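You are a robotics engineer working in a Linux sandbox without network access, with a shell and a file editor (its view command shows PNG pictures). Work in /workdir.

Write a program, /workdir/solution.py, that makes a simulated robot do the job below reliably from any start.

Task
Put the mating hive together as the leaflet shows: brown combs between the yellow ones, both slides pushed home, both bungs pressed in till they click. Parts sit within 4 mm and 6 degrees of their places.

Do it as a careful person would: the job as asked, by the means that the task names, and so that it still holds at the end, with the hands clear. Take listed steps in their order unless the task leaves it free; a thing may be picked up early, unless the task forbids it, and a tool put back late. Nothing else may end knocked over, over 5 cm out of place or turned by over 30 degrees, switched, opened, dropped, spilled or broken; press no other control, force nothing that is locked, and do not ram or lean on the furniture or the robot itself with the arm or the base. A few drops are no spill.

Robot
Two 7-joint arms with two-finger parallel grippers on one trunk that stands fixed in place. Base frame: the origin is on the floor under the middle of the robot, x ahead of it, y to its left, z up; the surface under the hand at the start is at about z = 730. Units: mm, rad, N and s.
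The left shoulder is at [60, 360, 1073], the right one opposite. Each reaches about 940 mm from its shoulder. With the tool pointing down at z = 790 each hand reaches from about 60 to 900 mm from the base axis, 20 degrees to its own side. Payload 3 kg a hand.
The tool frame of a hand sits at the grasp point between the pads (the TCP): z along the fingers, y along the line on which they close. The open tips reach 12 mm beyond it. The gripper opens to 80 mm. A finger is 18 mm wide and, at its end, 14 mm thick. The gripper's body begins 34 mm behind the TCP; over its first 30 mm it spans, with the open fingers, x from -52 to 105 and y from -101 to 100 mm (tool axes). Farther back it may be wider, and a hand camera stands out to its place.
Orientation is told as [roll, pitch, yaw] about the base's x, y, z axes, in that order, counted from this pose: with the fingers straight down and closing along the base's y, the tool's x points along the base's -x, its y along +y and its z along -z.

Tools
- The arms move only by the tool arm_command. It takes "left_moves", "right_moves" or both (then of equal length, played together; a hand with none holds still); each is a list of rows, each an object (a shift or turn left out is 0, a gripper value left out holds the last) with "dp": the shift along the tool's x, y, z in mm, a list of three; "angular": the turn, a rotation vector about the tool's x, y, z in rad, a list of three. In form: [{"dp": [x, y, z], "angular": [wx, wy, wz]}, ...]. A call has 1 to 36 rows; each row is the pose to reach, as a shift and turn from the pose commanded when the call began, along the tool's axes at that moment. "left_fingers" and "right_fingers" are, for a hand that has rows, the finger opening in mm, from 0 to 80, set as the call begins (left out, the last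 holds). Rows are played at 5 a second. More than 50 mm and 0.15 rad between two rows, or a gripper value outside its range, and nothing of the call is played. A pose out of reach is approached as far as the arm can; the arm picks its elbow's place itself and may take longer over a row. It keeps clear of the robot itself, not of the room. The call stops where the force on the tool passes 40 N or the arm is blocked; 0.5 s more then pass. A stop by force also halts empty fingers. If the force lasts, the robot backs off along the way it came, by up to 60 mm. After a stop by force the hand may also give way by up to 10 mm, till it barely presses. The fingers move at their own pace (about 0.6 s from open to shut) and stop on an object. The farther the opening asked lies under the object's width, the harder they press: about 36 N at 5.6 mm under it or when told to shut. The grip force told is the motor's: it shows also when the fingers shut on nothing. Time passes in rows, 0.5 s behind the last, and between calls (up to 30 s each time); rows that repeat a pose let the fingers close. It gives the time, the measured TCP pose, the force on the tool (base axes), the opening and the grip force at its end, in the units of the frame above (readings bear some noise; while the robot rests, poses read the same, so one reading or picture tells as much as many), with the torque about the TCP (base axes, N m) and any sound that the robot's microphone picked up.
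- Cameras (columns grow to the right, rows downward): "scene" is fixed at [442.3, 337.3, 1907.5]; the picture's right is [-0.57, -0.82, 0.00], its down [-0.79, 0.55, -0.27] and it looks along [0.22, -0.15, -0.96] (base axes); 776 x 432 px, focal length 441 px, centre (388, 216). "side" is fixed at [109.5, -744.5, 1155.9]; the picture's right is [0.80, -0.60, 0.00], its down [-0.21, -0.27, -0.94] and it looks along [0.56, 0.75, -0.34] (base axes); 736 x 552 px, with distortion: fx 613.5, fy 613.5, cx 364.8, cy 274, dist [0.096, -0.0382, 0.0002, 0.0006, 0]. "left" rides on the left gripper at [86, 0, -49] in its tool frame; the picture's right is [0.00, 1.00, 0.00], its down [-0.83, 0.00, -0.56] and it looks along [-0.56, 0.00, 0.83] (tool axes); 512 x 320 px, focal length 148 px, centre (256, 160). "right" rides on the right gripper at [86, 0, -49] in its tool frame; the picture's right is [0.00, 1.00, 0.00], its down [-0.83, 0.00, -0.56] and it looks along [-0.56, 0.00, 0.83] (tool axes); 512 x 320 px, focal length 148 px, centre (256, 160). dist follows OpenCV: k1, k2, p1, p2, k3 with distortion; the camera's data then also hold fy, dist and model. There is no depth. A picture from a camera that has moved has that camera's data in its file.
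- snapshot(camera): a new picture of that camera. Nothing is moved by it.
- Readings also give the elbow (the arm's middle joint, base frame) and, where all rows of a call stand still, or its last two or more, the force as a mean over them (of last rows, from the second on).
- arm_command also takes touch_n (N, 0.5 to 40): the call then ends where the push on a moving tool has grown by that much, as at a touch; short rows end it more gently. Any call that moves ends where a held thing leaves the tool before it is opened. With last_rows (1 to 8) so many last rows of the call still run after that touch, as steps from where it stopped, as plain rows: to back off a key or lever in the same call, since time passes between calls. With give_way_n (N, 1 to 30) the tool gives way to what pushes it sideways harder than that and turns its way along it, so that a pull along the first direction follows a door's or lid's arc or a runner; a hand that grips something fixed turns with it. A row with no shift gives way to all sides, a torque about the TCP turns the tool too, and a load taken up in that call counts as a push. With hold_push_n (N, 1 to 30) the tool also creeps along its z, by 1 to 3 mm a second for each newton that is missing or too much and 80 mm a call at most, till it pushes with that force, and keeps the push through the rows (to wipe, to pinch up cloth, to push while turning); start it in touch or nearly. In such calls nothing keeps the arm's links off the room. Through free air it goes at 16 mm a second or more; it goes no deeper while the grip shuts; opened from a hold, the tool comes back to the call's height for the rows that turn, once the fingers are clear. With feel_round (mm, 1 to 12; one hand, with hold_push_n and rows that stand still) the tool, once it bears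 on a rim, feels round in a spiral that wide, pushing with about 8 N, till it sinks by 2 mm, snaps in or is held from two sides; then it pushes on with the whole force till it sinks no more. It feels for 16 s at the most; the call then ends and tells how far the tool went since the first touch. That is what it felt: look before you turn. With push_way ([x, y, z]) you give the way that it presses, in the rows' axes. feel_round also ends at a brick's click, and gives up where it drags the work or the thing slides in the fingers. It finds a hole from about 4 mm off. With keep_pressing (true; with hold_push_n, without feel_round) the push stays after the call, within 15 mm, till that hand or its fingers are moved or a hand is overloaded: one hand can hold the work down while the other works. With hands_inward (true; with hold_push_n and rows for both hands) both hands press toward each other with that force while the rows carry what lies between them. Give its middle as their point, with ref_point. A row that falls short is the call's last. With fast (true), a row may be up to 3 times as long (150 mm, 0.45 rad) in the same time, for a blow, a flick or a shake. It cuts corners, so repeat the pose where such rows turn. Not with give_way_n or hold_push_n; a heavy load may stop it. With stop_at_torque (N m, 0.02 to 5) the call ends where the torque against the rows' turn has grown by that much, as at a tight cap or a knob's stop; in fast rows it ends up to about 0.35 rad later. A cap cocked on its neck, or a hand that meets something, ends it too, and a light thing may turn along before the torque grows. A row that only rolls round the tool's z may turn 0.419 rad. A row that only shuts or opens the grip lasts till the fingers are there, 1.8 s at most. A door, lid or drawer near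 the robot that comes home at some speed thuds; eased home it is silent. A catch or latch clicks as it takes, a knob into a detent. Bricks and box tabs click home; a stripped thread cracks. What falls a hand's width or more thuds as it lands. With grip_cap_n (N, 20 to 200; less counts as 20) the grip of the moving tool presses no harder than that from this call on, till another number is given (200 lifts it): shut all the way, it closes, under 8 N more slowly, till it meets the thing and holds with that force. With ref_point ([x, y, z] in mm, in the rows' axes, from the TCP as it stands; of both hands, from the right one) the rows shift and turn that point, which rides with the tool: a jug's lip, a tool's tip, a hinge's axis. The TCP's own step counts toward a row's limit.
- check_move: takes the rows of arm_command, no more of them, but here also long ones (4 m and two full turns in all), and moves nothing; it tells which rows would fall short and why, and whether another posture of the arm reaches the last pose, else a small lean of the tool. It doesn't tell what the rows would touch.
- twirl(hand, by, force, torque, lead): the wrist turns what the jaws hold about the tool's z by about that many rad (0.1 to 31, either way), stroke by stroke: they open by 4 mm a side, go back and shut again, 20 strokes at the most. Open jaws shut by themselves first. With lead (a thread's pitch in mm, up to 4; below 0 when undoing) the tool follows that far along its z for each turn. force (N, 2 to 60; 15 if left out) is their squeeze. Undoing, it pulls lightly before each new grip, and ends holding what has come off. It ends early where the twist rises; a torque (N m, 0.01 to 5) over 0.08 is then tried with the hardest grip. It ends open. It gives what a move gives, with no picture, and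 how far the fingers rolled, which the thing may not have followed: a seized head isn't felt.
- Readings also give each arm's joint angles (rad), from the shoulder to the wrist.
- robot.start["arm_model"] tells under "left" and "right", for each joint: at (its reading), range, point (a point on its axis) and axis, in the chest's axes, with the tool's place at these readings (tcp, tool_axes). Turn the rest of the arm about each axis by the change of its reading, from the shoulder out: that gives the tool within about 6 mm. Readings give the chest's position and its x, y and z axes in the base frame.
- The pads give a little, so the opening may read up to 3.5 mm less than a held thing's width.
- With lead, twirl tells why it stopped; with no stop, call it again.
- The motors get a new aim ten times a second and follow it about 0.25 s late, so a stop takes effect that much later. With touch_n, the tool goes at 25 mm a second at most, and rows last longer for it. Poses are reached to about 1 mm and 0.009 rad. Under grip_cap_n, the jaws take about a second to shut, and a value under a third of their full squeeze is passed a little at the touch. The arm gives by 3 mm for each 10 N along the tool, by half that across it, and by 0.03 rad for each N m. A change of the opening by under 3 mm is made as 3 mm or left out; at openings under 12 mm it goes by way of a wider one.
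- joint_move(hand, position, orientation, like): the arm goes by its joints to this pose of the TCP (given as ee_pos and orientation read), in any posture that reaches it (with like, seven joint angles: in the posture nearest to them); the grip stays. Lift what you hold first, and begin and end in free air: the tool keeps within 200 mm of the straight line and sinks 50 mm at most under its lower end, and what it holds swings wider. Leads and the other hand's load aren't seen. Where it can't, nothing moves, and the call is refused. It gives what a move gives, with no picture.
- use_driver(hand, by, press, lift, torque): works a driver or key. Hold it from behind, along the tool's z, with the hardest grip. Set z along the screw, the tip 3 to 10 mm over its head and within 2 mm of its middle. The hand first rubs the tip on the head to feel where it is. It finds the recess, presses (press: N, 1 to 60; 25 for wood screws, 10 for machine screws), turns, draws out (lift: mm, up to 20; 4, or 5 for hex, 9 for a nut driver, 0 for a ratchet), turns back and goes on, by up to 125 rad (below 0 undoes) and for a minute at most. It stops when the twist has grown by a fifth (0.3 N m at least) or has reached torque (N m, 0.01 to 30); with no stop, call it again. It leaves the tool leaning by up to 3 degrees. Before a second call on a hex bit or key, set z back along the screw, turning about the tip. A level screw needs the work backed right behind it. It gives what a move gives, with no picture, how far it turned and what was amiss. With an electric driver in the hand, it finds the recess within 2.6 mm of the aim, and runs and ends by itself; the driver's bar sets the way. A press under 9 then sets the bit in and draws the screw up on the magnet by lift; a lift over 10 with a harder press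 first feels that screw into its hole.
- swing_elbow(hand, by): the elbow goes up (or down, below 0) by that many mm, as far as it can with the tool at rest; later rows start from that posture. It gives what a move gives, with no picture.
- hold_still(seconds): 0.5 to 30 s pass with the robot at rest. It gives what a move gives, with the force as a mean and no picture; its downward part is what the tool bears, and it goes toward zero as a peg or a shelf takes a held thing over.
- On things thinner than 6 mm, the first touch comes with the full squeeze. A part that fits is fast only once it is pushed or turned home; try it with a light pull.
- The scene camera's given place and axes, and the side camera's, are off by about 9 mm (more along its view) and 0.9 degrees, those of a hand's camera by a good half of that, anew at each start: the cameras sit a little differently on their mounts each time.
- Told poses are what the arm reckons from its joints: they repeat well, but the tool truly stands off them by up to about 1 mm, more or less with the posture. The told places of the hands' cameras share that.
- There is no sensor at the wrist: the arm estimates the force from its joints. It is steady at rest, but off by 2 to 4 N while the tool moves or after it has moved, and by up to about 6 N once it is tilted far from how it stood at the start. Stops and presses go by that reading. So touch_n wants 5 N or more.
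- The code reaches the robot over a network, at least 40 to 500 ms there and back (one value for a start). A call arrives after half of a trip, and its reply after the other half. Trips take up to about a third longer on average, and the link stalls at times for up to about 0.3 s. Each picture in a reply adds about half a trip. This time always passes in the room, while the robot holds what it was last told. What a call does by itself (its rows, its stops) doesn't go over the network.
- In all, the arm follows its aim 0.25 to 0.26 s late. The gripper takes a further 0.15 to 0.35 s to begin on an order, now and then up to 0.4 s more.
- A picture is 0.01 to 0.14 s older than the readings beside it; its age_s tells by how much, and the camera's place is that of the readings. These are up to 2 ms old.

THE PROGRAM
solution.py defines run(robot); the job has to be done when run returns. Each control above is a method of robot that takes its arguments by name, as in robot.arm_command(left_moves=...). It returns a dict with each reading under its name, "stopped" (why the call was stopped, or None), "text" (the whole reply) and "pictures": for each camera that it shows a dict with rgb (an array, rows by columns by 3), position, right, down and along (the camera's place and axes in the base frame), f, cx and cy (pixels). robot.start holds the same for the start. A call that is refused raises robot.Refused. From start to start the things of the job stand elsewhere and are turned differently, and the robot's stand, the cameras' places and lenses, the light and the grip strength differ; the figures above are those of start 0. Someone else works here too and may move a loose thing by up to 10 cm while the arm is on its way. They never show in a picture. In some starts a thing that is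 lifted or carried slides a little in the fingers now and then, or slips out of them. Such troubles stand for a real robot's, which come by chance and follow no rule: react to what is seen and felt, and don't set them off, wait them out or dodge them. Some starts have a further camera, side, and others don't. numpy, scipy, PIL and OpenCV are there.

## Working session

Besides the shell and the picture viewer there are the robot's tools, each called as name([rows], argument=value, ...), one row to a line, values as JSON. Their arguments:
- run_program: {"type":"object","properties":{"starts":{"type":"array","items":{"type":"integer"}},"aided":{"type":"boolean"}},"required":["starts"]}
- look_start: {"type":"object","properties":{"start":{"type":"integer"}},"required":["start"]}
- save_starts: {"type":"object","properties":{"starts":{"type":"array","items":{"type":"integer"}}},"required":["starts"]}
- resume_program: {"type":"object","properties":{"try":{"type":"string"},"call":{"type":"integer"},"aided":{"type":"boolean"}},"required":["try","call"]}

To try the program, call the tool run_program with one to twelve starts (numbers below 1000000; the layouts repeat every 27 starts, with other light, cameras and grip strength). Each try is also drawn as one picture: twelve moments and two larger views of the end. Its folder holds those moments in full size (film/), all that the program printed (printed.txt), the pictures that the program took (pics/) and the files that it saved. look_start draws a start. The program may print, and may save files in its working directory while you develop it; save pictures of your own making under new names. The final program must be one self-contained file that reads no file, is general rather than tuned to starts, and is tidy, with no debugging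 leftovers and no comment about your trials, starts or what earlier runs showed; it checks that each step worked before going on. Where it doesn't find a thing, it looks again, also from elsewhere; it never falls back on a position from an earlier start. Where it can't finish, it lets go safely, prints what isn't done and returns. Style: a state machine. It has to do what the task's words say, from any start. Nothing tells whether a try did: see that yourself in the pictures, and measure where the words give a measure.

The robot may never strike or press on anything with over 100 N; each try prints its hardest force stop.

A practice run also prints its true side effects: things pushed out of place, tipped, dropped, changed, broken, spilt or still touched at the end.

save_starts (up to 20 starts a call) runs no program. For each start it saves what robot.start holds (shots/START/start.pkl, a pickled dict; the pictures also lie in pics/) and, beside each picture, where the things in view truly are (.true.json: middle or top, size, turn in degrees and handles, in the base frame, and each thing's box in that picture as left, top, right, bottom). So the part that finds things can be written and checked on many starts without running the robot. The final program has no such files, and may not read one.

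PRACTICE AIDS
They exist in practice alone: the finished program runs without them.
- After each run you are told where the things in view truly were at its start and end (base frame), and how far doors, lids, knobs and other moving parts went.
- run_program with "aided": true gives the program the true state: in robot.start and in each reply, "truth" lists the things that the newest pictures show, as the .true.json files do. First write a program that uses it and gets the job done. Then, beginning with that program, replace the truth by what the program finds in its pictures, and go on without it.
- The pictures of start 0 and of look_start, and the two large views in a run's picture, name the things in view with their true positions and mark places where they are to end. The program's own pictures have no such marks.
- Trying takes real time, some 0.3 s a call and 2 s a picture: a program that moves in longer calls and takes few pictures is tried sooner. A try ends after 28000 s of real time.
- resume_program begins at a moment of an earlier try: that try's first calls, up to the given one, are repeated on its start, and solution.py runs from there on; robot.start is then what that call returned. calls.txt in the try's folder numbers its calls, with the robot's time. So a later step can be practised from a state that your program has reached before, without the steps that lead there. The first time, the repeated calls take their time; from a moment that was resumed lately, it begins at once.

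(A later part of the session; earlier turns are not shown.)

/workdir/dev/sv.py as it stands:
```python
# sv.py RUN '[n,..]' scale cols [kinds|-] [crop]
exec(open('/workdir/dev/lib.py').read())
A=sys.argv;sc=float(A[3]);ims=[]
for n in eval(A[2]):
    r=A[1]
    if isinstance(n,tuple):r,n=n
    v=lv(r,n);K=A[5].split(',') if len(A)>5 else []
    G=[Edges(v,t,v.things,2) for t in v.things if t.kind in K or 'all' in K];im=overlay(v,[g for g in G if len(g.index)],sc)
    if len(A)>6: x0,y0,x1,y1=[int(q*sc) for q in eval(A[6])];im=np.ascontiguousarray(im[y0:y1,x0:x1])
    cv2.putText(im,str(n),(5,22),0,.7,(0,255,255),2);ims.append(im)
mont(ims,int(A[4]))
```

run_program(starts=[75,55,56,57,65,71,61,64,69,72], aided=true)

```text
start 75: the program ran to its end; ended at 1399 s after 901 calls; force stops 0; side effects: hive roof is still touched; picture: runs/028_start75/film.png
truly, at the start (base frame, mm): hive body middle [863.0, 23.0, 792.0], turned -88.0 degrees; floor slide middle [632.0, 38.0, 740.0], turned -90.0 degrees; entrance slide middle [673.0, -158.0, 743.0], turned 113.0 degrees; queen grid middle [661.0, -265.0, 788.0], turned -98.0 degrees; syrup feeder middle [671.0, -510.0, 779.0], turned 81.0 degrees; foundation frame middle [631.0, 226.0, 794.0], turned -88.0 degrees; comb frame middle [628.0, 346.0, 794.0], turned -88.0 degrees; comb frame middle [630.0, 266.0, 794.0], turned -88.0 degrees; comb frame middle [633.0, 186.0, 794.0], turned -88.0 degrees; foundation frame middle [629.0, 306.0, 794.0], turned -88.0 degrees; crown board middle [799.0, 355.0, 743.0], turned -92.0 degrees; hive roof middle [924.0, -347.0, 775.0], turned 127.0 degrees; cork bung middle [685.0, -353.0, 741.0], turned 178.0 degrees; cork bung middle [670.0,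 -432.0, 741.0], turned 22.0 degrees; frame rack middle [630.0, 266.0, 783.0], turned -88.0 degrees; slotted block middle [664.0, -239.0, 743.0], turned -98.0 degrees
truly, at the end (base frame, mm): hive body middle [732.0, -13.0, 792.0], turned -90.0 degrees; floor slide middle [710.0, -29.0, 748.0], turned -90.0 degrees; entrance slide middle [731.0, 120.0, 785.0], turned -90.0 degrees; queen grid middle [732.0, -90.0, 800.0], turned -90.0 degrees; syrup feeder middle [732.0, -126.0, 797.0], turned 90.0 degrees; foundation frame middle [733.0, -67.0, 805.0], turned -90.0 degrees; comb frame middle [731.0, 38.0, 805.0], turned -90.0 degrees; comb frame middle [731.0, 2.0, 805.0], turned -90.0 degrees; comb frame middle [731.0, -32.0, 805.0], turned -90.0 degrees; foundation frame middle [730.0, 73.0, 805.0], turned -90.0 degrees; crown board middle [740.0, -34.0, 868.0], turned -89.0 degrees; hive roof middle [738.0, -40.0, 912.0], turned 90.0 degrees; cork bung middle [742.0, -114.0, 866.0], turned -152.0 degrees; cork bung middle [739.0, 46.0, 866.0], turned 85.0 degrees; slotted block middle [664.0, -239.0, 743.0], turned -98.0 degrees; frame rack middle [630.0, 266.0, 783.0], turned -88.0 degrees

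start 55: the program ran to its end; ended at 989 s after 639 calls; force stops 1, the hardest at 41 N; side effects: none; picture: runs/028_start55/film.png
truly, at the start (base frame, mm): hive body middle [897.0, -13.0, 792.0], turned -164.0 degrees; floor slide middle [629.0, 70.0, 740.0], turned -86.0 degrees; entrance slide middle [624.0, -95.0, 772.0], turned -79.0 degrees; queen grid middle [636.0, -158.0, 788.0], turned -79.0 degrees; syrup feeder middle [651.0, -257.0, 779.0], turned -102.0 degrees; foundation frame middle [616.0, 279.0, 794.0], turned -108.0 degrees; comb frame middle [653.0, 393.0, 794.0], turned -108.0 degrees; comb frame middle [629.0, 317.0, 794.0], turned -108.0 degrees; comb frame middle [604.0, 241.0, 794.0], turned -108.0 degrees; foundation frame middle [641.0, 355.0, 794.0], turned -108.0 degrees; crown board middle [835.0, 433.0, 743.0], turned -92.0 degrees; hive roof middle [840.0, -311.0, 775.0], turned 102.0 degrees; cork bung middle [608.0, -336.0, 741.0], turned -30.0 degrees; cork bung middle [677.0, -400.0, 741.0], turned -118.0 degrees; slotted block middle [631.0, -132.0, 743.0], turned -79.0 degrees; frame rack middle [629.0, 317.0, 783.0], turned -108.0 degrees
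truly, at the end (base frame, mm): hive body middle [768.0, 26.0, 792.0], turned -80.0 degrees; floor slide middle [750.0, 6.0, 748.0], turned -80.0 degrees; entrance slide middle [747.0, 156.0, 785.0], turned -80.0 degrees; queen grid middle [782.0, -52.0, 800.0], turned -80.0 degrees; syrup feeder middle [788.0, -87.0, 797.0], turned -81.0 degrees; foundation frame middle [777.0, -29.0, 805.0], turned 100.0 degrees; comb frame middle [765.0, 41.0, 805.0], turned -80.0 degrees; comb frame middle [759.0, 74.0, 805.0], turned -80.0 degrees; comb frame middle [771.0, 6.0, 805.0], turned 100.0 degrees; foundation frame middle [754.0, 109.0, 805.0], turned -81.0 degrees; crown board middle [774.0, 5.0, 868.0], turned -81.0 degrees; hive roof middle [773.0, 6.0, 886.0], turned 99.0 degrees; cork bung middle [786.0, -74.0, 867.0], turned -52.0 degrees; frame rack middle [629.0, 318.0, 783.0], turned -108.0 degrees; slotted block middle [631.0, -131.0, 743.0], turned -79.0 degrees

start 56: the program ran to its end; ended at 968 s after 539 calls; force stops 0; side effects: none; picture: runs/028_start56/film.png
truly, at the start (base frame, mm): hive body middle [830.0, 67.0, 792.0], turned 83.0 degrees; floor slide middle [625.0, 61.0, 740.0], turned 90.0 degrees; entrance slide middle [644.0, -182.0, 772.0], turned -93.0 degrees; queen grid middle [641.0, -246.0, 788.0], turned -93.0 degrees; syrup feeder middle [617.0, -323.0, 779.0], turned -75.0 degrees; foundation frame middle [632.0, 296.0, 794.0], turned -92.0 degrees; comb frame middle [637.0, 416.0, 794.0], turned -92.0 degrees; comb frame middle [633.0, 336.0, 794.0], turned -92.0 degrees; comb frame middle [630.0, 256.0, 794.0], turned -92.0 degrees; foundation frame middle [635.0, 376.0, 794.0], turned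 -92.0 degrees; crown board middle [816.0, 449.0, 743.0], turned 84.0 degrees; hive roof middle [922.0, -360.0, 775.0], turned -155.0 degrees; cork bung middle [606.0, -467.0, 741.0], turned 104.0 degrees; cork bung middle [692.0, -422.0, 741.0], turned 18.0 degrees; slotted block middle [642.0, -219.0, 743.0], turned -93.0 degrees; frame rack middle [633.0, 336.0, 783.0], turned -92.0 degrees
truly, at the end (base frame, mm): hive body middle [731.0, 10.0, 792.0], turned -90.0 degrees; floor slide middle [708.0, -10.0, 748.0], turned -90.0 degrees; entrance slide middle [731.0, 142.0, 785.0], turned -90.0 degrees; queen grid middle [732.0, -69.0, 800.0], turned -90.0 degrees; syrup feeder middle [731.0, -104.0, 797.0], turned -90.0 degrees; foundation frame middle [731.0, 95.0, 805.0], turned -90.0 degrees; comb frame middle [731.0, -10.0, 805.0], turned -90.0 degrees; comb frame middle [730.0, 59.0, 805.0], turned -90.0 degrees; comb frame middle [730.0, 25.0, 805.0], turned -90.0 degrees; foundation frame middle [731.0, -45.0, 805.0], turned 90.0 degrees; crown board middle [732.0, -8.0, 868.0], turned 90.0 degrees; hive roof middle [731.0, -9.0, 886.0], turned -90.0 degrees; cork bung middle [733.0, -88.0, 866.0], turned 132.0 degrees; cork bung middle [732.0, 72.0, 866.0], turned 49.0 degrees; frame rack middle [633.0, 336.0, 783.0], turned -92.0 degrees; slotted block middle [642.0, -218.0, 743.0], turned -93.0 degrees

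start 57: the program ran to its end; ended at 260 s after 110 calls; force stops 0; side effects: none; picture: runs/028_start57/film.png
truly, at the start (base frame, mm): hive body middle [832.0, 29.0, 792.0], turned 86.0 degrees; floor slide middle [646.0, 17.0, 740.0], turned -84.0 degrees; entrance slide middle [623.0, -206.0, 751.0], turned 83.0 degrees; queen grid middle [597.0, -272.0, 788.0], turned -93.0 degrees; syrup feeder middle [669.0, -558.0, 779.0], turned -104.0 degrees; foundation frame middle [637.0, 258.0, 794.0], turned -89.0 degrees; comb frame middle [636.0, 378.0, 794.0], turned -89.0 degrees; comb frame middle [637.0, 298.0, 794.0], turned -89.0 degrees; comb frame middle [638.0, 218.0, 794.0], turned -89.0 degrees; foundation frame middle [636.0, 338.0, 794.0], turned -89.0 degrees; crown board middle [818.0, 366.0, 743.0], turned -91.0 degrees; hive roof middle [893.0, -363.0, 775.0], turned 115.0 degrees; cork bung middle [624.0, -335.0, 741.0], turned 63.0 degrees; cork bung middle [556.0, -365.0, 741.0], turned -7.0 degrees; frame rack middle [637.0, 298.0, 783.0], turned -89.0 degrees; slotted block middle [599.0, -245.0, 743.0], turned -93.0 degrees
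truly, at the end (base frame, mm): hive body middle [832.0, 10.0, 792.0], turned -90.0 degrees; floor slide middle [811.0, -8.0, 748.0], turned -90.0 degrees; entrance slide middle [623.0, -206.0, 751.0], turned 83.0 degrees; queen grid middle [597.0, -272.0, 788.0], turned -93.0 degrees; syrup feeder middle [669.0, -558.0, 779.0], turned -104.0 degrees; foundation frame middle [637.0, 258.0, 794.0], turned -89.0 degrees; comb frame middle [636.0, 378.0, 794.0], turned -89.0 degrees; comb frame middle [637.0, 298.0, 794.0], turned -89.0 degrees; comb frame middle [638.0, 218.0, 794.0], turned -89.0 degrees; foundation frame middle [636.0, 338.0, 794.0], turned -89.0 degrees; crown board middle [818.0, 366.0, 743.0], turned -91.0 degrees; hive roof middle [893.0, -363.0, 775.0], turned 115.0 degrees; cork bung middle [624.0, -335.0, 741.0], turned 63.0 degrees; cork bung middle [556.0, -365.0, 741.0], turned -7.0 degrees; slotted block middle [599.0, -245.0, 743.0], turned -93.0 degrees; frame rack middle [637.0, 298.0, 783.0], turned -89.0 degrees

start 65: the program ran to its end; ended at 988 s after 491 calls; force stops 0; side effects: hive bung1 is still touched; picture: runs/028_start65/film.png
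truly, at the start (base frame, mm): hive body middle [849.0, 59.0, 792.0], turned -79.0 degrees; floor slide middle [649.0, 51.0, 740.0], turned -92.0 degrees; entrance slide middle [652.0, -80.0, 745.0], turned 88.0 degrees; queen grid middle [661.0, -215.0, 788.0], turned -91.0 degrees; syrup feeder middle [653.0, -299.0, 779.0], turned -82.0 degrees; foundation frame middle [612.0, 288.0, 794.0], turned -101.0 degrees; comb frame middle [634.0, 406.0, 794.0], turned -101.0 degrees; comb frame middle [619.0, 327.0, 794.0], turned -101.0 degrees; comb frame middle [605.0, 248.0, 794.0], turned -101.0 degrees; foundation frame middle [627.0, 366.0, 794.0], turned -101.0 degrees; crown board middle [815.0, 386.0, 743.0], turned -98.0 degrees; hive roof middle [930.0, -300.0, 775.0], turned -169.0 degrees; cork bung middle [628.0, -428.0, 741.0], turned 15.0 degrees; cork bung middle [715.0, -369.0, 741.0], turned -21.0 degrees; frame rack middle [619.0, 327.0, 783.0], turned -101.0 degrees; slotted block middle [662.0, -188.0, 743.0], turned -91.0 degrees
truly, at the end (base frame, mm): hive body middle [729.0, 37.0, 792.0], turned -91.0 degrees; floor slide middle [706.0, 18.0, 748.0], turned -91.0 degrees; entrance slide middle [731.0, 169.0, 785.0], turned -91.0 degrees; queen grid middle [727.0, -41.0, 800.0], turned -92.0 degrees; syrup feeder middle [727.0, -77.0, 797.0], turned -92.0 degrees; foundation frame middle [728.0, -19.0, 805.0], turned -91.0 degrees; comb frame middle [731.0, 86.0, 805.0], turned -91.0 degrees; comb frame middle [728.0, 16.0, 805.0], turned -91.0 degrees; comb frame middle [729.0, 51.0, 805.0], turned -91.0 degrees; foundation frame middle [730.0, 122.0, 805.0], turned -91.0 degrees; crown board middle [727.0, 14.0, 868.0], turned -91.0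 degrees; hive roof middle [930.0, -300.0, 775.0], turned -169.0 degrees; cork bung middle [628.0, -428.0, 741.0], turned 15.0 degrees; cork bung middle [727.0, 6.0, 932.0], turned 5.0 degrees; slotted block middle [662.0, -187.0, 743.0], turned -91.0 degrees; frame rack middle [619.0, 327.0, 783.0], turned -101.0 degrees

start 71: the program ran to its end; ended at 960 s after 544 calls; force stops 0; side effects: none; picture: runs/028_start71/film.png
truly, at the start (base frame, mm): hive body middle [856.0, -7.0, 792.0], turned 92.0 degrees; floor slide middle [630.0, 0.0, 740.0], turned -90.0 degrees; entrance slide middle [741.0, -200.0, 735.0], turned -124.0 degrees; queen grid middle [609.0, -252.0, 788.0], turned -90.0 degrees; syrup feeder middle [623.0, -313.0, 779.0], turned -92.0 degrees; foundation frame middle [618.0, 199.0, 794.0], turned -91.0 degrees; comb frame middle [620.0, 319.0, 794.0], turned -91.0 degrees; comb frame middle [618.0, 239.0, 794.0], turned -91.0 degrees; comb frame middle [617.0, 159.0, 794.0], turned -91.0 degrees; foundation frame middle [619.0, 279.0, 794.0], turned -91.0 degrees; crown board middle [838.0, 395.0, 743.0], turned -96.0 degrees; hive roof middle [955.0, -298.0, 775.0], turned 4.0 degrees; cork bung middle [654.0, -479.0, 741.0], turned 10.0 degrees; cork bung middle [733.0, -331.0, 741.0], turned 34.0 degrees; frame rack middle [618.0, 239.0, 783.0], turned -91.0 degrees; slotted block middle [609.0, -226.0, 743.0], turned -90.0 degrees
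truly, at the end (base frame, mm): hive body middle [750.0, -14.0, 792.0], turned -95.0 degrees; floor slide middle [727.0, -30.0, 748.0], turned -95.0 degrees; entrance slide middle [762.0, 118.0, 785.0], turned -95.0 degrees; queen grid middle [742.0, -92.0, 800.0], turned -95.0 degrees; syrup feeder middle [739.0, -127.0, 797.0], turned -96.0 degrees; foundation frame middle [744.0, -69.0, 805.0], turned -95.0 degrees; comb frame middle [754.0, 35.0, 805.0], turned -95.0 degrees; comb frame middle [752.0, 1.0, 805.0], turned -95.0 degrees; comb frame middle [748.0, -34.0, 805.0], turned -95.0 degrees; foundation frame middle [757.0, 71.0, 805.0], turned -95.0 degrees; crown board middle [747.0, -32.0, 868.0], turned -95.0 degrees; hive roof middle [748.0, -31.0, 886.0], turned 85.0 degrees; cork bung middle [739.0, -112.0, 866.0], turned 59.0 degrees; frame rack middle [618.0, 239.0, 783.0], turned -91.0 degrees; slotted block middle [609.0, -225.0, 743.0], turned -90.0 degrees

start 61: the program ran to its end; ended at 790 s after 350 calls; force stops 0; side effects: none; picture: runs/028_start61/film.png
truly, at the start (base frame, mm): hive body middle [851.0, 99.0, 792.0], turned 89.0 degrees; floor slide middle [635.0, 53.0, 740.0], turned -96.0 degrees; entrance slide middle [626.0, -103.0, 772.0], turned -75.0 degrees; queen grid middle [642.0, -165.0, 788.0], turned -75.0 degrees; syrup feeder middle [704.0, -432.0, 779.0], turned 78.0 degrees; foundation frame middle [614.0, 251.0, 794.0], turned -90.0 degrees; comb frame middle [613.0, 371.0, 794.0], turned -90.0 degrees; comb frame middle [613.0, 291.0, 794.0], turned -90.0 degrees; comb frame middle [614.0, 211.0, 794.0], turned -90.0 degrees; foundation frame middle [613.0, 331.0, 794.0],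 turned -90.0 degrees; crown board middle [823.0, 445.0, 743.0], turned 65.0 degrees; hive roof middle [922.0, -296.0, 775.0], turned -105.0 degrees; cork bung middle [591.0, -375.0, 741.0], turned -4.0 degrees; cork bung middle [623.0, -239.0, 741.0], turned 131.0 degrees; frame rack middle [613.0, 291.0, 783.0], turned -90.0 degrees; slotted block middle [635.0, -139.0, 743.0], turned -75.0 degrees
truly, at the end (base frame, mm): hive body middle [767.0, 29.0, 792.0], turned -80.0 degrees; floor slide middle [749.0, 7.0, 748.0], turned -80.0 degrees; entrance slide middle [744.0, 159.0, 785.0], turned -80.0 degrees; queen grid middle [781.0, -48.0, 800.0], turned -80.0 degrees; syrup feeder middle [670.0, -504.0, 753.0], turned 78.0 degrees; foundation frame middle [613.0, 252.0, 794.0], turned -90.0 degrees; comb frame middle [613.0, 372.0, 794.0], turned -90.0 degrees; comb frame middle [613.0, 292.0, 794.0], turned -90.0 degrees; comb frame middle [614.0, 212.0, 794.0], turned -90.0 degrees; foundation frame middle [613.0, 332.0, 794.0], turned -90.0 degrees; crown board middle [823.0, 445.0, 743.0], turned 65.0 degrees; hive roof middle [922.0, -296.0, 775.0], turned -105.0 degrees; cork bung middle [591.0, -375.0, 741.0], turned -4.0 degrees; cork bung middle [623.0, -239.0, 741.0], turned 131.0 degrees; frame rack middle [613.0, 292.0, 783.0], turned -90.0 degrees; slotted block middle [635.0, -139.0, 743.0], turned -75.0 degrees

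start 64: the program ran to its end; ended at 956 s after 577 calls; force stops 0; side effects: none; picture: runs/028_start64/film.png
truly, at the start (base frame, mm): hive body middle [902.0, 12.0, 792.0], turned 168.0 degrees; floor slide middle [625.0, 98.0, 740.0], turned -85.0 degrees; entrance slide middle [637.0, -65.0, 772.0], turned -103.0 degrees; queen grid middle [623.0, -128.0, 788.0], turned -103.0 degrees; syrup feeder middle [580.0, -228.0, 779.0], turned -89.0 degrees; foundation frame middle [631.0, 314.0, 794.0], turned -94.0 degrees; comb frame middle [639.0, 434.0, 794.0], turned -94.0 degrees; comb frame middle [634.0, 354.0, 794.0], turned -94.0 degrees; comb frame middle [628.0, 275.0, 794.0], turned -94.0 degrees; foundation frame middle [636.0, 394.0, 794.0], turned -94.0 degrees; crown board middle [834.0, 383.0, 743.0], turned 92.0 degrees; hive roof middle [901.0, -316.0, 775.0], turned -24.0 degrees; cork bung middle [592.0, -314.0, 741.0], turned 9.0 degrees; cork bung middle [655.0, -310.0, 741.0], turned 36.0 degrees; frame rack middle [634.0, 354.0, 783.0], turned -94.0 degrees; slotted block middle [629.0, -102.0, 743.0], turned -103.0 degrees
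truly, at the end (base frame, mm): hive body middle [758.0, 18.0, 792.0], turned -78.0 degrees; floor slide middle [741.0, -4.0, 748.0], turned -78.0 degrees; entrance slide middle [731.0, 147.0, 785.0], turned -78.0 degrees; queen grid middle [774.0, -59.0, 800.0], turned -78.0 degrees; syrup feeder middle [784.0, -94.0, 797.0], turned -78.0 degrees; foundation frame middle [633.0, 315.0, 794.0], turned -93.0 degrees; comb frame middle [640.0, 434.0, 794.0], turned -93.0 degrees; comb frame middle [635.0, 354.0, 794.0], turned -93.0 degrees; comb frame middle [632.0, 275.0, 794.0], turned -93.0 degrees; foundation frame middle [637.0, 394.0, 794.0], turned -93.0 degrees; crown board middle [834.0, 383.0, 743.0], turned 92.0 degrees; hive roof middle [901.0, -316.0, 775.0], turned -24.0 degrees; cork bung middle [592.0, -314.0, 741.0], turned 9.0 degrees; cork bung middle [655.0, -310.0, 741.0], turned 36.0 degrees; frame rack middle [635.0, 355.0, 783.0], turned -93.0 degrees

start 69: the program ran to its end; ended at 384 s after 181 calls; force stops 0; side effects: none; picture: runs/028_start69/film.png
truly, at the start (base frame, mm): hive body middle [809.0, -40.0, 792.0], turned -95.0 degrees; floor slide middle [626.0, -19.0, 740.0], turned -87.0 degrees; entrance slide middle [652.0, -211.0, 772.0], turned -120.0 degrees; queen grid middle [619.0, -266.0, 788.0], turned -120.0 degrees; syrup feeder middle [642.0, -533.0, 779.0], turned 90.0 degrees; foundation frame middle [651.0, 196.0, 794.0], turned -90.0 degrees; comb frame middle [652.0, 316.0, 794.0], turned -90.0 degrees; comb frame middle [652.0, 236.0, 794.0], turned -90.0 degrees; comb frame middle [651.0, 156.0, 794.0], turned -90.0 degrees; foundation frame middle [652.0, 276.0, 794.0],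 turned -90.0 degrees; crown board middle [815.0, 286.0, 743.0], turned -90.0 degrees; hive roof middle [843.0, -392.0, 775.0], turned -88.0 degrees; cork bung middle [553.0, -461.0, 741.0], turned 26.0 degrees; cork bung middle [620.0, -449.0, 741.0], turned -37.0 degrees; frame rack middle [652.0, 236.0, 783.0], turned -90.0 degrees; slotted block middle [633.0, -243.0, 743.0], turned -120.0 degrees
truly, at the end (base frame, mm): hive body middle [750.0, -43.0, 792.0], turned -69.0 degrees; floor slide middle [736.0, -66.0, 748.0], turned -70.0 degrees; entrance slide middle [686.0, 107.0, 751.0], turned -102.0 degrees; queen grid middle [619.0, -267.0, 788.0], turned -120.0 degrees; syrup feeder middle [642.0, -533.0, 779.0], turned 90.0 degrees; foundation frame middle [651.0, 196.0, 794.0], turned -90.0 degrees; comb frame middle [652.0, 316.0, 794.0], turned -90.0 degrees; comb frame middle [652.0, 236.0, 794.0], turned -90.0 degrees; comb frame middle [651.0, 156.0, 794.0], turned -90.0 degrees; foundation frame middle [652.0, 276.0, 794.0], turned -90.0 degrees; crown board middle [815.0, 286.0, 743.0], turned -90.0 degrees; hive roof middle [843.0, -392.0, 775.0], turned -88.0 degrees; cork bung middle [553.0, -461.0, 741.0], turned 26.0 degrees; cork bung middle [620.0, -449.0, 741.0], turned -37.0 degrees; frame rack middle [652.0, 236.0, 783.0], turned -90.0 degrees; slotted block middle [633.0, -244.0, 743.0], turned -120.0 degrees

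start 72: the program ran to its end; ended at 833 s after 471 calls; force stops 0; side effects: none; picture: runs/028_start72/film.png
truly, at the start (base frame, mm): hive body middle [813.0, 20.0, 792.0], turned -91.0 degrees; floor slide middle [612.0, 26.0, 740.0], turned -90.0 degrees; entrance slide middle [632.0, -141.0, 743.0], turned -88.0 degrees; queen grid middle [682.0, -262.0, 788.0], turned -81.0 degrees; syrup feeder middle [601.0, -336.0, 779.0], turned -96.0 degrees; foundation frame middle [626.0, 299.0, 794.0], turned -87.0 degrees; comb frame middle [619.0, 419.0, 794.0], turned -87.0 degrees; comb frame middle [624.0, 339.0, 794.0], turned -87.0 degrees; comb frame middle [628.0, 259.0, 794.0], turned -87.0 degrees; foundation frame middle [621.0, 379.0, 794.0], turned -87.0 degrees; crown board middle [819.0, 379.0, 743.0], turned -86.0 degrees; hive roof middle [943.0, -355.0, 775.0], turned 22.0 degrees; cork bung middle [597.0, -419.0, 741.0], turned 163.0 degrees; cork bung middle [686.0, -447.0, 741.0], turned -12.0 degrees; frame rack middle [624.0, 339.0, 783.0], turned -87.0 degrees; slotted block middle [678.0, -236.0, 743.0], turned -81.0 degrees
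truly, at the end (base frame, mm): hive body middle [732.0, 8.0, 792.0], turned -91.0 degrees; floor slide middle [710.0, -11.0, 748.0], turned -91.0 degrees; entrance slide middle [734.0, 140.0, 785.0], turned -91.0 degrees; queen grid middle [731.0, -69.0, 800.0], turned -91.0 degrees; syrup feeder middle [730.0, -105.0, 797.0], turned -91.0 degrees; foundation frame middle [733.0, 93.0, 805.0], turned -91.0 degrees; comb frame middle [731.0, -12.0, 805.0], turned -91.0 degrees; comb frame middle [732.0, 57.0, 805.0], turned -91.0 degrees; comb frame middle [733.0, 22.0, 805.0], turned -91.0 degrees; foundation frame middle [731.0, -47.0, 805.0], turned 89.0 degrees; crown board middle [730.0, -10.0, 868.0], turned -91.0 degrees; hive roof middle [731.0, -11.0, 886.0], turned 89.0 degrees; cork bung middle [729.0, -90.0, 866.0], turned -162.0 degrees; cork bung middle [731.0, 70.0, 866.0], turned 47.0 degrees; frame rack middle [624.0, 339.0, 783.0], turned -87.0 degrees; slotted block middle [677.0, -235.0, 743.0], turned -80.0 degrees
```

```bash
cd /workdir && dev/sm 028
```

```text
== 028_start55 FINISH#638 980s
   GRIP#27 floor slide: the body isn't where it was
   found body (881.3 -16.6 730.0 y-164.2 l0.0) m0.68 w0.62 err[1.4 1.2 0.5] yaw-164/-164 tilt0
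   CHECK#465 crown board: it isn't home
== 028_start56 FINISH#538 962s
   GRIP#225 brown comb 2: the comb isn't where it was
   found comb (629.4 255.3 747.8 y87.6 l0.3) m0.76 w0.63 err[-0.3 -0.6 -0.2] yaw87/-92 tilt0
   GRIP#257 brown comb 1: the rack isn't where it was
   found rack (633.4 336.1 730.0 y87.5 l0.0) m0.60 w0.52 err[0.4 0.1 0.3] yaw87/-92 tilt0
   GRIP#452 bung 2: the bung isn't where it was
   found bung (657.1 -444.7 730.0 y0.1 l0.0) m0.68 w0.54 err[-0.9  0.3  0.2] yaw0/102 tilt0
== 028_start57 PLAN#110 260s
   PLAN#108 entrance slide: no way to do it+
   if D.tr>900 or self.step.setbacks>CFG.get('sb',4): raise SystemError('WATCHDOG')
   SystemError: WATCHDOG
== 028_start61 SEARCH#326 736s
   APPROACH#24 floor slide: the body isn't where it was
   found body (867.8 64.4 730.0 y89.7 l0.0) m0.74 w0.67 err[-0.3 -0.3  0.5] yaw89/89 tilt0
   CARRY#115 entrance slide: the held thing left the tool
   found gate (604.0 183.3 731.9 y111.3 l69.0) m0.68 w0.50 err[-5.   0.5 -2. ] yaw111/122 tilt71
   CARRY#219 feeder: the held thing left the tool
   SEARCH#225 feeder: the feeder isn't where it was++++
   if D.tr>900 or self.step.setbacks>CFG.get('sb',4): raise SystemError('WATCHDOG')
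   SystemError: WATCHDOG
== 028_start64 SEARCH#553 907s
   INSERT#205 brown comb 2: it doesn't go in+
   CHECK#497 brown comb 2: the comb isn't where it was
   SEARCH#502 brown comb 2: the comb isn't where it was++
   if D.tr>900 or self.step.setbacks>CFG.get('sb',4): raise SystemError('WATCHDOG')
   SystemError: WATCHDOG
== 028_start65 CARRY#489 984s
   CHECK#152 queen grid: it isn't home+
   CARRY#431 bung 1: out of reach+++++
   if D.tr>900 or self.step.setbacks>CFG.get('sb',4): raise SystemError('WATCHDOG')
   SystemError: WATCHDOG
== 028_start69 PLAN#181 384s
   CHECK#129 entrance slide: the gate isn't where it was
   found gate (691.7 146.5 731.9 y80.4 l69.0) m0.54 w0.46 err[ -0.7   1.7 -16. ] yaw80/-102 tilt71
   PLAN#158 entrance slide: no way to do it+
   if D.tr>900 or self.step.setbacks>CFG.get('sb',4): raise SystemError('WATCHDOG')
   SystemError: WATCHDOG
== 028_start71 FINISH#543 955s
== 028_start72 FINISH#470 827s
   CHECK#123 queen grid: it isn't home
   CARRY#384 bung 2: the held thing left the tool
   found bung (636.3 -366.0 730.0 y-0.0 l0.0) m0.69 w0.53 err[-0.7 -0.   0.2] yaw0/169 tilt0
== 028_start75 INSERT#869 1365s
   CARRY#115 entrance slide: the held thing left the tool
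   found gate (673.2 3.9 732.0 y-177.5 l90.0) m0.73 w0.60 err[ 0.3  1.5 -0.2] yaw-177/7 tilt90
   INSERT#467 roof: TOUCH
   INSERT#491 roof: it doesn't go in++
   if D.n>CFG.get('calls',1300) or D.clock>2800 or time.process_time()>2000: raise SystemError('WATCHDOG')
   SystemError: WATCHDOG
```

```bash
cd /workdir && grep -n "crown board\]" runs/028_start75/log.txt | head -3; dev/lg 028_start75 355 95
```

```text
508:PLAN [crown board] #348 661s cpu86
510:APPROACH [crown board] #348 661s cpu86
514:GRIP [crown board] #352 674s cpu86
CARRY [crown board] #356 682s cpu86
     #357 684s l 8r  [797.9, 355.9, 772.8] F[1.0, -0.3, -1.9] op55.6  
     #358 690s l 24r  [729.0, -30.9, 895.0] F[0.6, 2.1, 0.0] op55.6  
INSERT [crown board] #358 690s cpu86
   see v[359, 360] crown(held) m0.64 w0.57 n360 d[ 1.3 -0.4 -1.1] 0.4deg err[1.4 0.5 1.3] yaw-90/-90 tilt0
   see v[359, 360] body m0.36 w0.27 n442 d[1.7 0.2 0. ] 0.1deg err[0.8 0.2 0.5] yaw-89/-90 tilt0
     #361 692s l 6r {touch_n: 9} [729.2, -31.4, 881.1] F[0.9, -0.1, -0.7] op55.6  
     #362 693s l 2r {touch_n: 9} [729.2, -31.3, 881.2] F[0.9, 0.0, -0.6] op55.6  
   see v[363, 364] crown(held) m0.65 w0.55 n362 d[ 0.4  0.2 -0.3] 0.1deg err[1.  0.9 1.8] yaw-89/-90 tilt0
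   see v[363, 364] body m0.79 w0.64 n442 d[0.4 0.  0. ] 0.1deg err[1.2 0.2 0.5] yaw-89/-90 tilt0
     #365 696s l 7r {touch_n: 8} [730.1, -31.1, 876.7] F[-1.1, -1.8, 0.4] op55.6  
   see v[366, 367] crown(held) m0.67 w0.57 n361 d[-0.3 -0.2  0. ] 0.0deg err[1.6 0.3 1.3] yaw-89/-90 tilt0
   see v[366, 367] body m0.80 w0.70 n438 d[-0.   0.1  0. ] 0.0deg err[1.2 0.3 0.5] yaw-89/-90 tilt0
     #368 698s l 6r {touch_n: 7} [729.9, -31.2, 875.8] F[-1.6, 0.4, 2.9] op55.6 [stopped in row 6 (left hand): TOUCH] 
RELEASE [crown board] #368 698s cpu87
     #369 700s l 4r {fingers: 78.0} [729.9, -31.2, 875.8] F[-1.7, 0.2, 3.1] op77.6  
     #370 702s l 6r  [729.9, -31.3, 920.3] F[-0.4, -1.3, 0.6] op77.6  
CHECK [crown board] #370 702s cpu87
   see v[371, 372] body m0.79 w0.70 n434 d[-0.1 -0.  -0. ] 0.0deg err[1.1 0.3 0.5] yaw-89/-90 tilt0
   see v[371, 372] crown m0.72 w0.63 n405 d[-0.2  0.1 -0.3] 0.3deg err[1.1 0.3 1.1] yaw-89/-90 tilt0
   miss crown out 1.1 aside 0.3 deg 0.4 True
   miss crown out 1.1 aside 0.3 deg 0.4 True
CHOOSE [crown board] #372 702s cpu87
PLAN [bung 1] #372 702s cpu87
   plan bung right (667.3 -432.1 730.0 y-0.0 l0.0) -> (730.7 49.3 856.2 y60.2 l0.4) grip [ 0.  0. 25.] tilt 15
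APPROACH [bung 1] #372 702s cpu87
     #374 714s r 18r {fingers: 56.0} [667.6, -430.0, 832.0] F[-1.9, -0.8, 0.7] op56.0  
   see v[375, 376] bung m0.61 w0.50 n24 d[ 0.2 -0.1 -0. ] 0.0deg err[-2.5 -0.2  0.2] yaw0/22 tilt0
GRIP [bung 1] #376 714s cpu87
     #377 716s r 6r  [667.6, -430.4, 789.9] F[-1.6, 1.3, 1.2] op56.0  
   see v[378] bung m0.57 w0.50 n30 d[ 0.2 -0.1 -0. ] 0.0deg err[-2.2 -0.3  0.2] yaw0/22 tilt0
     #379 720s r 15r {touch_n: 9} [668.3, -432.3, 755.1] F[-1.6, 1.5, -0.2] op56.0  
     #380 721s r 4r {fingers: 0.0} [668.3, -432.6, 755.2] F[-0.7, 0.1, 0.2] op31.4  
CARRY [bung 1] #380 721s cpu87
     #381 724s r 8r  [668.8, -432.5, 777.5] F[-1.2, 0.4, -1.5] op31.4  
     #382 730s r 30r  [730.8, 49.0, 904.3] F[-1.5, 2.4, 0.7] op31.0  
INSERT [bung 1] #382 730s cpu88
   see v[383, 384] bung(held) m0.71 w0.58 n31 d[-0.7  0.3  4.1] 0.8deg err[-0.3 -1.2  0.2] yaw60/85 tilt0
   see v[383, 384] crown m0.64 w0.59 n270 d[-1.5 -1.3 -0.3] 0.2deg err[-0.4 -1.   0.8] yaw-89/-90 tilt0
     #385 733s r 6r {touch_n: 9} [729.1, 48.1, 896.5] F[-0.8, 0.5, -1.0] op31.0  
     #386 734s r 2r {touch_n: 9} [729.1, 48.1, 896.7] F[-0.9, 0.5, -1.0] op31.0  
   see v[387, 388] bung(held) m0.70 w0.58 n34 d[-0.6  0.   0.4] 0.4deg err[-0.7 -0.8 -1. ] yaw60/85 tilt1
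   see v[387, 388] crown m0.63 w0.60 n253 d[ 0.   0.1 -0. ] 0.1deg err[-0.3 -1.   0.8] yaw-89/-90 tilt0
     #389 736s r 8r {touch_n: 8} [730.1, 48.5, 891.8] F[-1.6, 1.3, 2.0] op31.0  
   see v[390, 391] bung(held) m0.65 w0.53 n29 d[ 0.1  0.1 -0.2] 0.0deg err[-0.6 -0.7 -0.6] yaw59/84 tilt0
   see v[390, 391] crown m0.63 w0.59 n246 d[-0.2  0.4  0. ] 0.0deg err[-0.5 -0.5  0.8] yaw-89/-90 tilt0
     #392 739s r 9r {touch_n: 7} [730.1, 48.6, 889.9] F[-1.7, 0.6, 0.0] op31.0 [stopped in row 7 (right hand): TOUCH] 
RELEASE [bung 1] #392 739s cpu88
     #393 741s r 4r {fingers: 56.0} [730.1, 48.6, 889.9] F[-1.3, 0.9, -0.6] op56.0  
     #394 743s r 7r  [728.4, 49.4, 941.4] F[-1.9, 1.9, 0.0] op56.0  
PLAN [bung 1] #394 743s cpu88
PUSH [bung 1] #394 743s cpu88
     #396 753s l 19r {fingers: 0.0} [729.1, 48.7, 947.3] F[0.6, -1.0, 2.8] op0.0  
   see v[397, 398] body m0.75 w0.69 n229 d[-0.5  0.7  0. ] 0.2deg err[0.5 1.  0.5] yaw-89/-90 tilt0
   see v[397, 398] crown m0.75 w0.68 n245 d[0.7 0.9 0.4] 0.3deg err[-0.2  1.1  1.2] yaw-89/-90 tilt0
   see v[397, 398] bung m0.67 w0.46 n38 d[ 0.2  0.2 -0. ] 0.3deg err[-0.1  1.3 -0.1] yaw59/84 tilt0
   miss bung out 4.4 aside 0.3 deg 0.4 False
     #399 757s l 13r {touch_n: 9} [729.2, 50.2, 903.5] F[0.0, 0.3, 3.6] op0.0  
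     #400 760s l 13r  [729.4, 50.2, 895.1] F[-8.6, 2.4, 19.2] op0.0  
     #401 763s l 11r  [730.6, 49.5, 889.9] F[-10.0, 3.4, 33.7] op0.0 [heard: snap] 
     #402 765s l 10r  [728.9, 50.5, 925.3] F[0.1, -1.3, -0.6] op0.0  
CHECK [bung 1] #402 765s cpu88
   see v[403, 404] body m0.77 w0.72 n264 d[-0.1 -0.   0. ] 0.0deg err[0.5 1.  0.5] yaw-89/-90 tilt0
   see v[403, 404] crown m0.77 w0.72 n246 d[ 1.  -0.1 -0.3] 0.2deg err[-0.3  1.   1. ] yaw-89/-90 tilt0
   see v[403, 404] bung m0.69 w0.53 n39 d[ 0.5  0.8 -0.3] 0.2deg err[0.1 1.7 0.9] yaw60/84 tilt0
   miss bung out -0.3 aside 0.9 deg 0.4 True
   miss bung out -0.3 aside 0.9 deg 0.4 True
CHOOSE [bung 1] #404 765s cpu88
PLAN [bung 2] #404 765s cpu88
   plan bung right (682.6 -352.7 730.0 y0.2 l0.0) -> (731.0 -110.0 855.9 y30.1 l0.3) grip [ 0.  0. 23.] tilt 0
APPROACH [bung 2] #404 765s cpu89
     #406 777s r 27r {fingers: 56.0} [684.5, -352.7, 823.3] F[-0.9, 0.3, 0.4] op56.0  
   see v[407, 408] bung m0.57 w0.48 n27 d[ 0.4 -0.1 -0. ] 0.0deg err[-2.   0.2  0.2] yaw0/178 tilt0
GRIP [bung 2] #408 777s cpu89
     #409 779s r 6r  [684.0, -353.0, 781.3] F[-1.8, -0.9, 1.2] op56.0  
   see v[410] bung m0.63 w0.50 n36 d[ 0.4 -0.2 -0. ] 0.0deg err[-1.5  0.   0.2] yaw0/178 tilt0
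     #411 782s r 13r {touch_n: 9} [683.7, -352.7, 752.8] F[-0.2, 0.3, 0.3] op56.0  
     #412 784s r 4r {fingers: 0.0} [683.6, -352.7, 752.9] F[-0.3, 0.3, 0.5] op31.8  
CARRY [bung 2] #412 784s cpu89
     #413 786s r 8r  [684.2, -353.1, 775.3] F[-0.3, 2.0, -1.4] op31.8  
     #414 791s r 18r  [731.9, -109.8, 901.4] F[-1.2, 2.1, 0.2] op31.8  
INSERT [bung 2] #414 791s cpu89
   see v[415, 416] bung(held) m0.71 w0.56 n27 d[0.4 0.1 0.2] 0.1deg err[-0.6 -0.9 -0.5] yaw30/-152 tilt0
   see v[415, 416] crown m0.67 w0.50 n304 d[ 0.1 -1.5 -0. ] 0.6deg err[-0.2 -0.5  1. ] yaw-89/-90 tilt0
     #417 793s r 6r {touch_n: 9} [731.4, -111.4, 889.8] F[0.6, 0.4, 0.4] op31.8  
     #418 794s r 2r {touch_n: 9} [731.4, -111.4, 889.8] F[0.6, 0.3, 0.5] op31.8  
   see v[419, 420] bung(held) m0.70 w0.54 n27 d[ 0.1  0.1 -0.6] 0.7deg err[-1.2 -0.5 -0.5] yaw30/-152 tilt1
   see v[419, 420] crown m0.67 w0.53 n293 d[0.1 0.  0.2] 0.1deg err[-0.1 -0.5  1.1] yaw-89/-90 tilt0
     #421 797s r 8r {touch_n: 8} [730.9, -111.3, 884.9] F[-2.7, -1.9, 1.8] op31.8  
   see v[422, 423] bung(held) m0.68 w0.54 n18 d[ 0.5 -0.2  0.2] 0.6deg err[-0.3 -0.3  0.4] yaw30/-152 tilt1
   see v[422, 423] crown m0.67 w0.49 n287 d[ 0.2  0.1 -0.1] 0.1deg err[ 0.1 -0.4  1. ] yaw-89/-90 tilt0
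     #424 799s r 9r {touch_n: 7} [730.4, -111.2, 882.8] F[-0.6, -1.0, 0.3] op31.8 [stopped in row 7 (right hand): TOUCH] 
RELEASE [bung 2] #424 799s cpu89
     #425 801s r 4r {fingers: 56.0} [730.4, -111.2, 882.8] F[-0.8, -1.2, -0.6] op55.8  
     #426 803s r 6r  [731.3, -111.5, 927.7] F[-1.5, 0.8, -0.6] op55.8  
```

```bash
cd /workdir && dev/lg 028_start75 426 95 | cut -c1-170
```

```text
PLAN [bung 2] #426 803s cpu89
PUSH [bung 2] #426 803s cpu89
     #427 811s r 36r {fingers: 0.0} [731.5, -110.7, 948.7] F[-1.5, 0.5, -1.9] op0.0  
     #428 813s r 8r {fingers: 0.0} [732.1, -111.0, 948.4] F[-1.0, -0.7, -0.7] op0.0  
   see v[429, 430] body m0.66 w0.52 n77 d[-0.1 -0.1 -0. ] 0.0deg err[0.4 0.9 0.5] yaw-89/-90 tilt0
   see v[429, 430] crown m0.80 w0.67 n217 d[-1.2  0.5 -0.8] 1.2deg err[-1.2  0.1  0.2] yaw-89/-90 tilt0
   see v[429, 430] bung m0.72 w0.55 n36 d[1.  0.4 0.2] 0.2deg err[-1.   0.7 -1.1] yaw30/-152 tilt1
   miss bung out 4.4 aside 0.9 deg 0.5 False
     #431 817s r 13r {touch_n: 9} [729.7, -111.5, 902.7] F[-1.2, 0.4, -1.0] op0.0  
     #432 820s r 13r  [730.0, -110.8, 893.6] F[-7.6, -2.0, 16.2] op0.0  
     #433 822s r 10r  [730.1, -111.3, 889.7] F[-14.1, -4.3, 33.0] op0.0 [heard: snap] 
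     #434 825s r 10r  [729.9, -111.0, 925.1] F[-1.7, 1.1, 0.6] op0.0  
CHECK [bung 2] #434 825s cpu89
   see v[435, 436] body m0.62 w0.52 n69 d[-0.1 -0.1 -0. ] 0.0deg err[-0.7  0.8  0.5] yaw-89/-90 tilt0
   see v[435, 436] crown m0.80 w0.63 n202 d[ 0.5 -0.5 -0.3] 0.4deg err[-1.8 -0.5 -0.1] yaw-89/-90 tilt0
   see v[435, 436] bung m0.73 w0.53 n37 d[ 0.7  1.6 -0. ] 0.3deg err[-0.6  1.   0.4] yaw30/-152 tilt0
   miss bung out -0.1 aside 1.7 deg 1.1 True
   miss bung out -0.1 aside 1.7 deg 1.1 True
CHOOSE [bung 2] #436 825s cpu90
REVIEW [bung 2] #436 825s cpu90
   see v[438, 439] body m0.74 w0.62 n233 d[-0.3 -0.1  0. ] 0.2deg err[-1.   0.7  0.5] yaw-89/-90 tilt0
   see v[438, 439] floor m0.72 w0.58 n164 d[-2.7  0.6  0.2] 0.8deg err[-1.3 -0.4  0.6] yaw-89/-90 tilt0
   miss floor out 2.6 aside 0.7 deg 0.8 False
   see v[438, 439] body m0.75 w0.63 n272 d[-0.1 -0.1  0. ] 0.0deg err[-1.1  0.6  0.5] yaw-89/-90 tilt0
   see v[438, 439] gate m0.77 w0.50 n32 d[0.4 0.  0.1] 0.2deg err[ 0.1 -0.3 -1.4] yaw-90/-90 tilt2
   miss gate out 0.1 aside 0.3 deg 0.2 True
   see v[438, 439] body m0.75 w0.63 n272 d[-0.  -0.1  0. ] 0.0deg err[-1.1  0.5  0.5] yaw-89/-90 tilt0
   see v[438, 439] crown m0.73 w0.66 n314 d[0.2 1.5 0.5] 0.9deg err[-2.   0.6  0.5] yaw-89/-90 tilt0
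   miss crown out 0.5 aside 0.2 deg 0.2 True
   see v[438, 439] body m0.75 w0.63 n271 d[-0.  -0.1  0. ] 0.0deg err[-1.1  0.5  0.5] yaw-89/-90 tilt0
   see v[438, 439] crown m0.73 w0.65 n329 d[-0.   0.2  0. ] 0.1deg err[-2.   0.8  0.5] yaw-89/-90 tilt0
   see v[438, 439] bung m0.73 w0.58 n40 d[-0.2 -0.3 -0.3] 0.1deg err[-1.4  0.4  0.1] yaw60/85 tilt0
   miss bung out -0.3 aside 0.4 deg 0.3 True
   see v[438, 439] body m0.75 w0.63 n270 d[ 0. -0.  0.] 0.0deg err[-1.1  0.4  0.5] yaw-89/-90 tilt0
   see v[438, 439] crown m0.73 w0.65 n329 d[-0.   0.1  0. ] 0.0deg err[-2.   0.8  0.5] yaw-89/-90 tilt0
   see v[438, 439] bung m0.72 w0.53 n35 d[ 0.2  0.4 -0.1] 0.4deg err[-1.8  1.2  0.9] yaw30/-152 tilt0
   miss bung out -0.1 aside 0.5 deg 0.2 True
CHOOSE [bung 2] #439 829s cpu91
PLAN [floor slide] #439 829s cpu91
PUSH [floor slide] #439 829s cpu91
     #441 840s l 23r {fingers: 0.0} [602.7, -30.9, 810.4] F[1.1, 0.0, 1.1] op0.0  
   see v[442, 443] body m0.68 w0.60 n240 d[0.9 0.  0. ] 0.1deg err[-0.2  0.5  0.5] yaw-89/-90 tilt0
   see v[442, 443] floor m0.76 w0.65 n197 d[ 0.6  0.7 -0.1] 0.7deg err[ 0.2 -0.1  0.5] yaw-89/-90 tilt0
   miss floor out 1.9 aside 1.7 deg 1.2 False
     #444 844s l 14r {touch_n: 9} [607.3, -30.7, 758.3] F[1.1, 0.1, 2.7] op0.0  
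     #445 847s l 11r {touch_n: 12} [619.1, -31.1, 758.1] F[-5.0, 0.0, 0.3] op0.0  
     #446 850s l 11r  [608.2, -29.9, 810.5] F[-1.7, 0.8, -0.4] op0.0  
CHECK [floor slide] #446 850s cpu91
   see v[447, 448] body m0.66 w0.58 n246 d[ 0.7  0.1 -0. ] 0.0deg err[0.5 0.5 0.5] yaw-89/-90 tilt0
   see v[447, 448] floor m0.76 w0.64 n203 d[-0.2  1.2 -0.3] 0.6deg err[ 0.8 -0.   0.1] yaw-89/-90 tilt0
   miss floor out 0.1 aside 1.5 deg 0.6 True
   miss floor out 0.1 aside 1.5 deg 0.6 True
CHOOSE [floor slide] #448 850s cpu92
PLAN [roof] #448 850s cpu92
PULL [roof] #448 850s cpu92
     #450 861s r 20r {fingers: 0.0} [919.5, -346.6, 915.0] F[-0.3, 1.8, -0.2] op0.0  
   see v[451, 452] roof m0.75 w0.67 n291 d[-0.1  0.  -0. ] 0.3deg err[-1.4 -0.3 -0.4] yaw-52/127 tilt0
     #453 864s r 10r  [922.8, -346.5, 839.8] F[-0.5, 0.4, 0.0] op0.0  
     #454 866s r 14r {touch_n: 7} [922.9, -347.0, 834.5] F[-0.2, 0.5, -1.6] op0.0 [stopped in row 9 (right hand): TOUCH] 
     #455 870s r 13r {hold_push_n: 12} [896.4, -395.9, 834.2] F[3.2, 8.6, 12.2] op0.0  
     #456 872s r 9r  [890.7, -399.7, 900.1] F[-2.0, 0.9, -2.8] op0.0  
   see v[457, 458] roof m0.73 w0.62 n269 d[-0.7  5.8  0. ] 6.6deg err[-1.6  0.6 -0.4] yaw-46/133 tilt0
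PLAN [roof] #458 872s cpu93
   plan roof right (895.4 -390.4 730.0 y-46.4 l0.0) -> (731.5 -30.2 841.5 y-89.9 l0.0) grip [ 0.  0. 85.] tilt 20
APPROACH [roof] #458 872s cpu93
     #459 879s r 27r {fingers: 42.0} [893.9, -388.3, 891.4] F[-0.9, 1.7, -0.5] op42.0  
   see v[460, 461] roof m0.75 w0.54 n383 d[-0.4 -0.3  0. ] 0.3deg err[-2.   0.2 -0.3] yaw-46/133 tilt0
GRIP [roof] #461 879s cpu93
     #462 881s r 6r  [893.5, -388.9, 849.8] F[-2.3, -0.6, 1.4] op42.0  
   see v[463] roof m0.76 w0.52 n326 d[-0.1  0.1  0. ] 0.0deg err[-2.1  0.4 -0.3] yaw-46/133 tilt0
     #464 885s r 15r {touch_n: 9} [895.1, -390.7, 815.2] F[-2.1, 1.6, 0.1] op42.0  
     #465 887s r 4r {fingers: 0.0} [895.1, -390.6, 815.3] F[-2.4, 2.4, -0.2] op18.0  
CARRY [roof] #465 887s cpu93
     #466 889s r 8r  [895.2, -390.4, 836.7] F[-1.2, 0.2, -4.6] op18.0  
     #467 895s r 25r  [731.8, -29.9, 979.5] F[-0.8, -0.8, -4.3] op18.0  
INSERT [roof] #467 895s cpu93
   see v[468, 469] roof(held) m0.76 w0.62 n348 d[-0.3  1.1 -0.3] 0.2deg err[-1.6  1.7  0. ] yaw-89/90 tilt0
   see v[468, 469] body m0.65 w0.52 n81 d[-0.2  0.  -0. ] 0.0deg err[0.3 0.5 0.5] yaw-89/-90 tilt0
     #470 898s r 9r {touch_n: 9} [733.0, -30.4, 952.8] F[-2.7, 0.2, -2.9] op18.0  
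     #471 899s r 2r {touch_n: 9} [733.0, -30.4, 952.9] F[-2.7, 0.2, -2.8] op18.0  
   see v[472, 473] roof(held) m0.73 w0.64 n341 d[ 0.5  0.4 -1.6] 0.7deg err[-1.4  2.   2.1] yaw-89/90 tilt0
   see v[472, 473] body m0.60 w0.52 n86 d[-2.7  2.9  0. ] 0.5deg err[-2.4  3.4  0.5] yaw-89/-90 tilt0
     #474 900s r 3r {touch_n: 9} [730.0, -28.4, 951.0] F[-1.3, 2.2, -1.7] op18.0  
   see v[475, 476] roof(held) m0.69 w0.63 n331 d[ 0.2 -0.1 -0.7] 0.6deg err[-1.9  1.2  1.9] yaw-89/91 tilt1
   see v[475, 476] body m0.62 w0.52 n88 d[ 7.6 -8.4  0. ] 1.2deg err[ 5.3 -5.   0.5] yaw-90/-90 tilt0
     #477 904s r 6r {touch_n: 9} [736.9, -36.8, 950.5] F[-1.0, 0.5, -3.7] op18.0  
   see v[478, 479] roof(held) m0.62 w0.55 n338 d[-3.7  0.9 -4.3] 1.1deg err[-2.7  6.9  5.2] yaw-90/90 tilt1
   see v[478, 479] body m0.52 w0.46 n80 d[-0.1  0.  -0. ] 0.0deg err[ 5.1 -5.   0.5] yaw-90/-90 tilt0
     #480 907s r 13r {touch_n: 8} [736.1, -41.1, 949.7] F[0.0, 0.4, -1.2] op18.0 [stopped in row 8 (right hand): TOUCH] 
     #481 909s r 4r  [737.1, -41.7, 951.9] F[0.2, 1.3, -3.4] op18.0  
   see v[482, 483] roof(held) m0.62 w0.54 n335 d[-3.9  1.1 -2.3] 0.4deg err[-3.1 11.2  5.3] yaw-90/90 tilt2
   see v[482, 483] body m0.65 w0.52 n88 d[ 2.5 -2.8  0. ] 0.5deg err[ 7.6 -7.8  0.5] yaw-91/-90 tilt0
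     #484 912s r 5r {touch_n: 9} [739.9, -47.0, 950.3] F[-2.1, 3.4, 4.5] op18.0  
   see v[485, 486] roof(held) m0.57 w0.47 n334 d[-4.4  0.2 -3.2] 0.9deg err[-3.4 16.2  7.2] yaw-90/89 tilt1
   see v[485, 486] body m0.62 w0.52 n83 d[-9.3  9.5 -0. ] 1.4deg err[-1.7  1.7  0.5] yaw-89/-90 tilt0
```

```bash
cd /workdir && OMP_NUM_THREADS=1 python dev/sv.py 028_start75 '[472,473,482,483]' 1.6 2 roof,body
```

```text
(no output)
```

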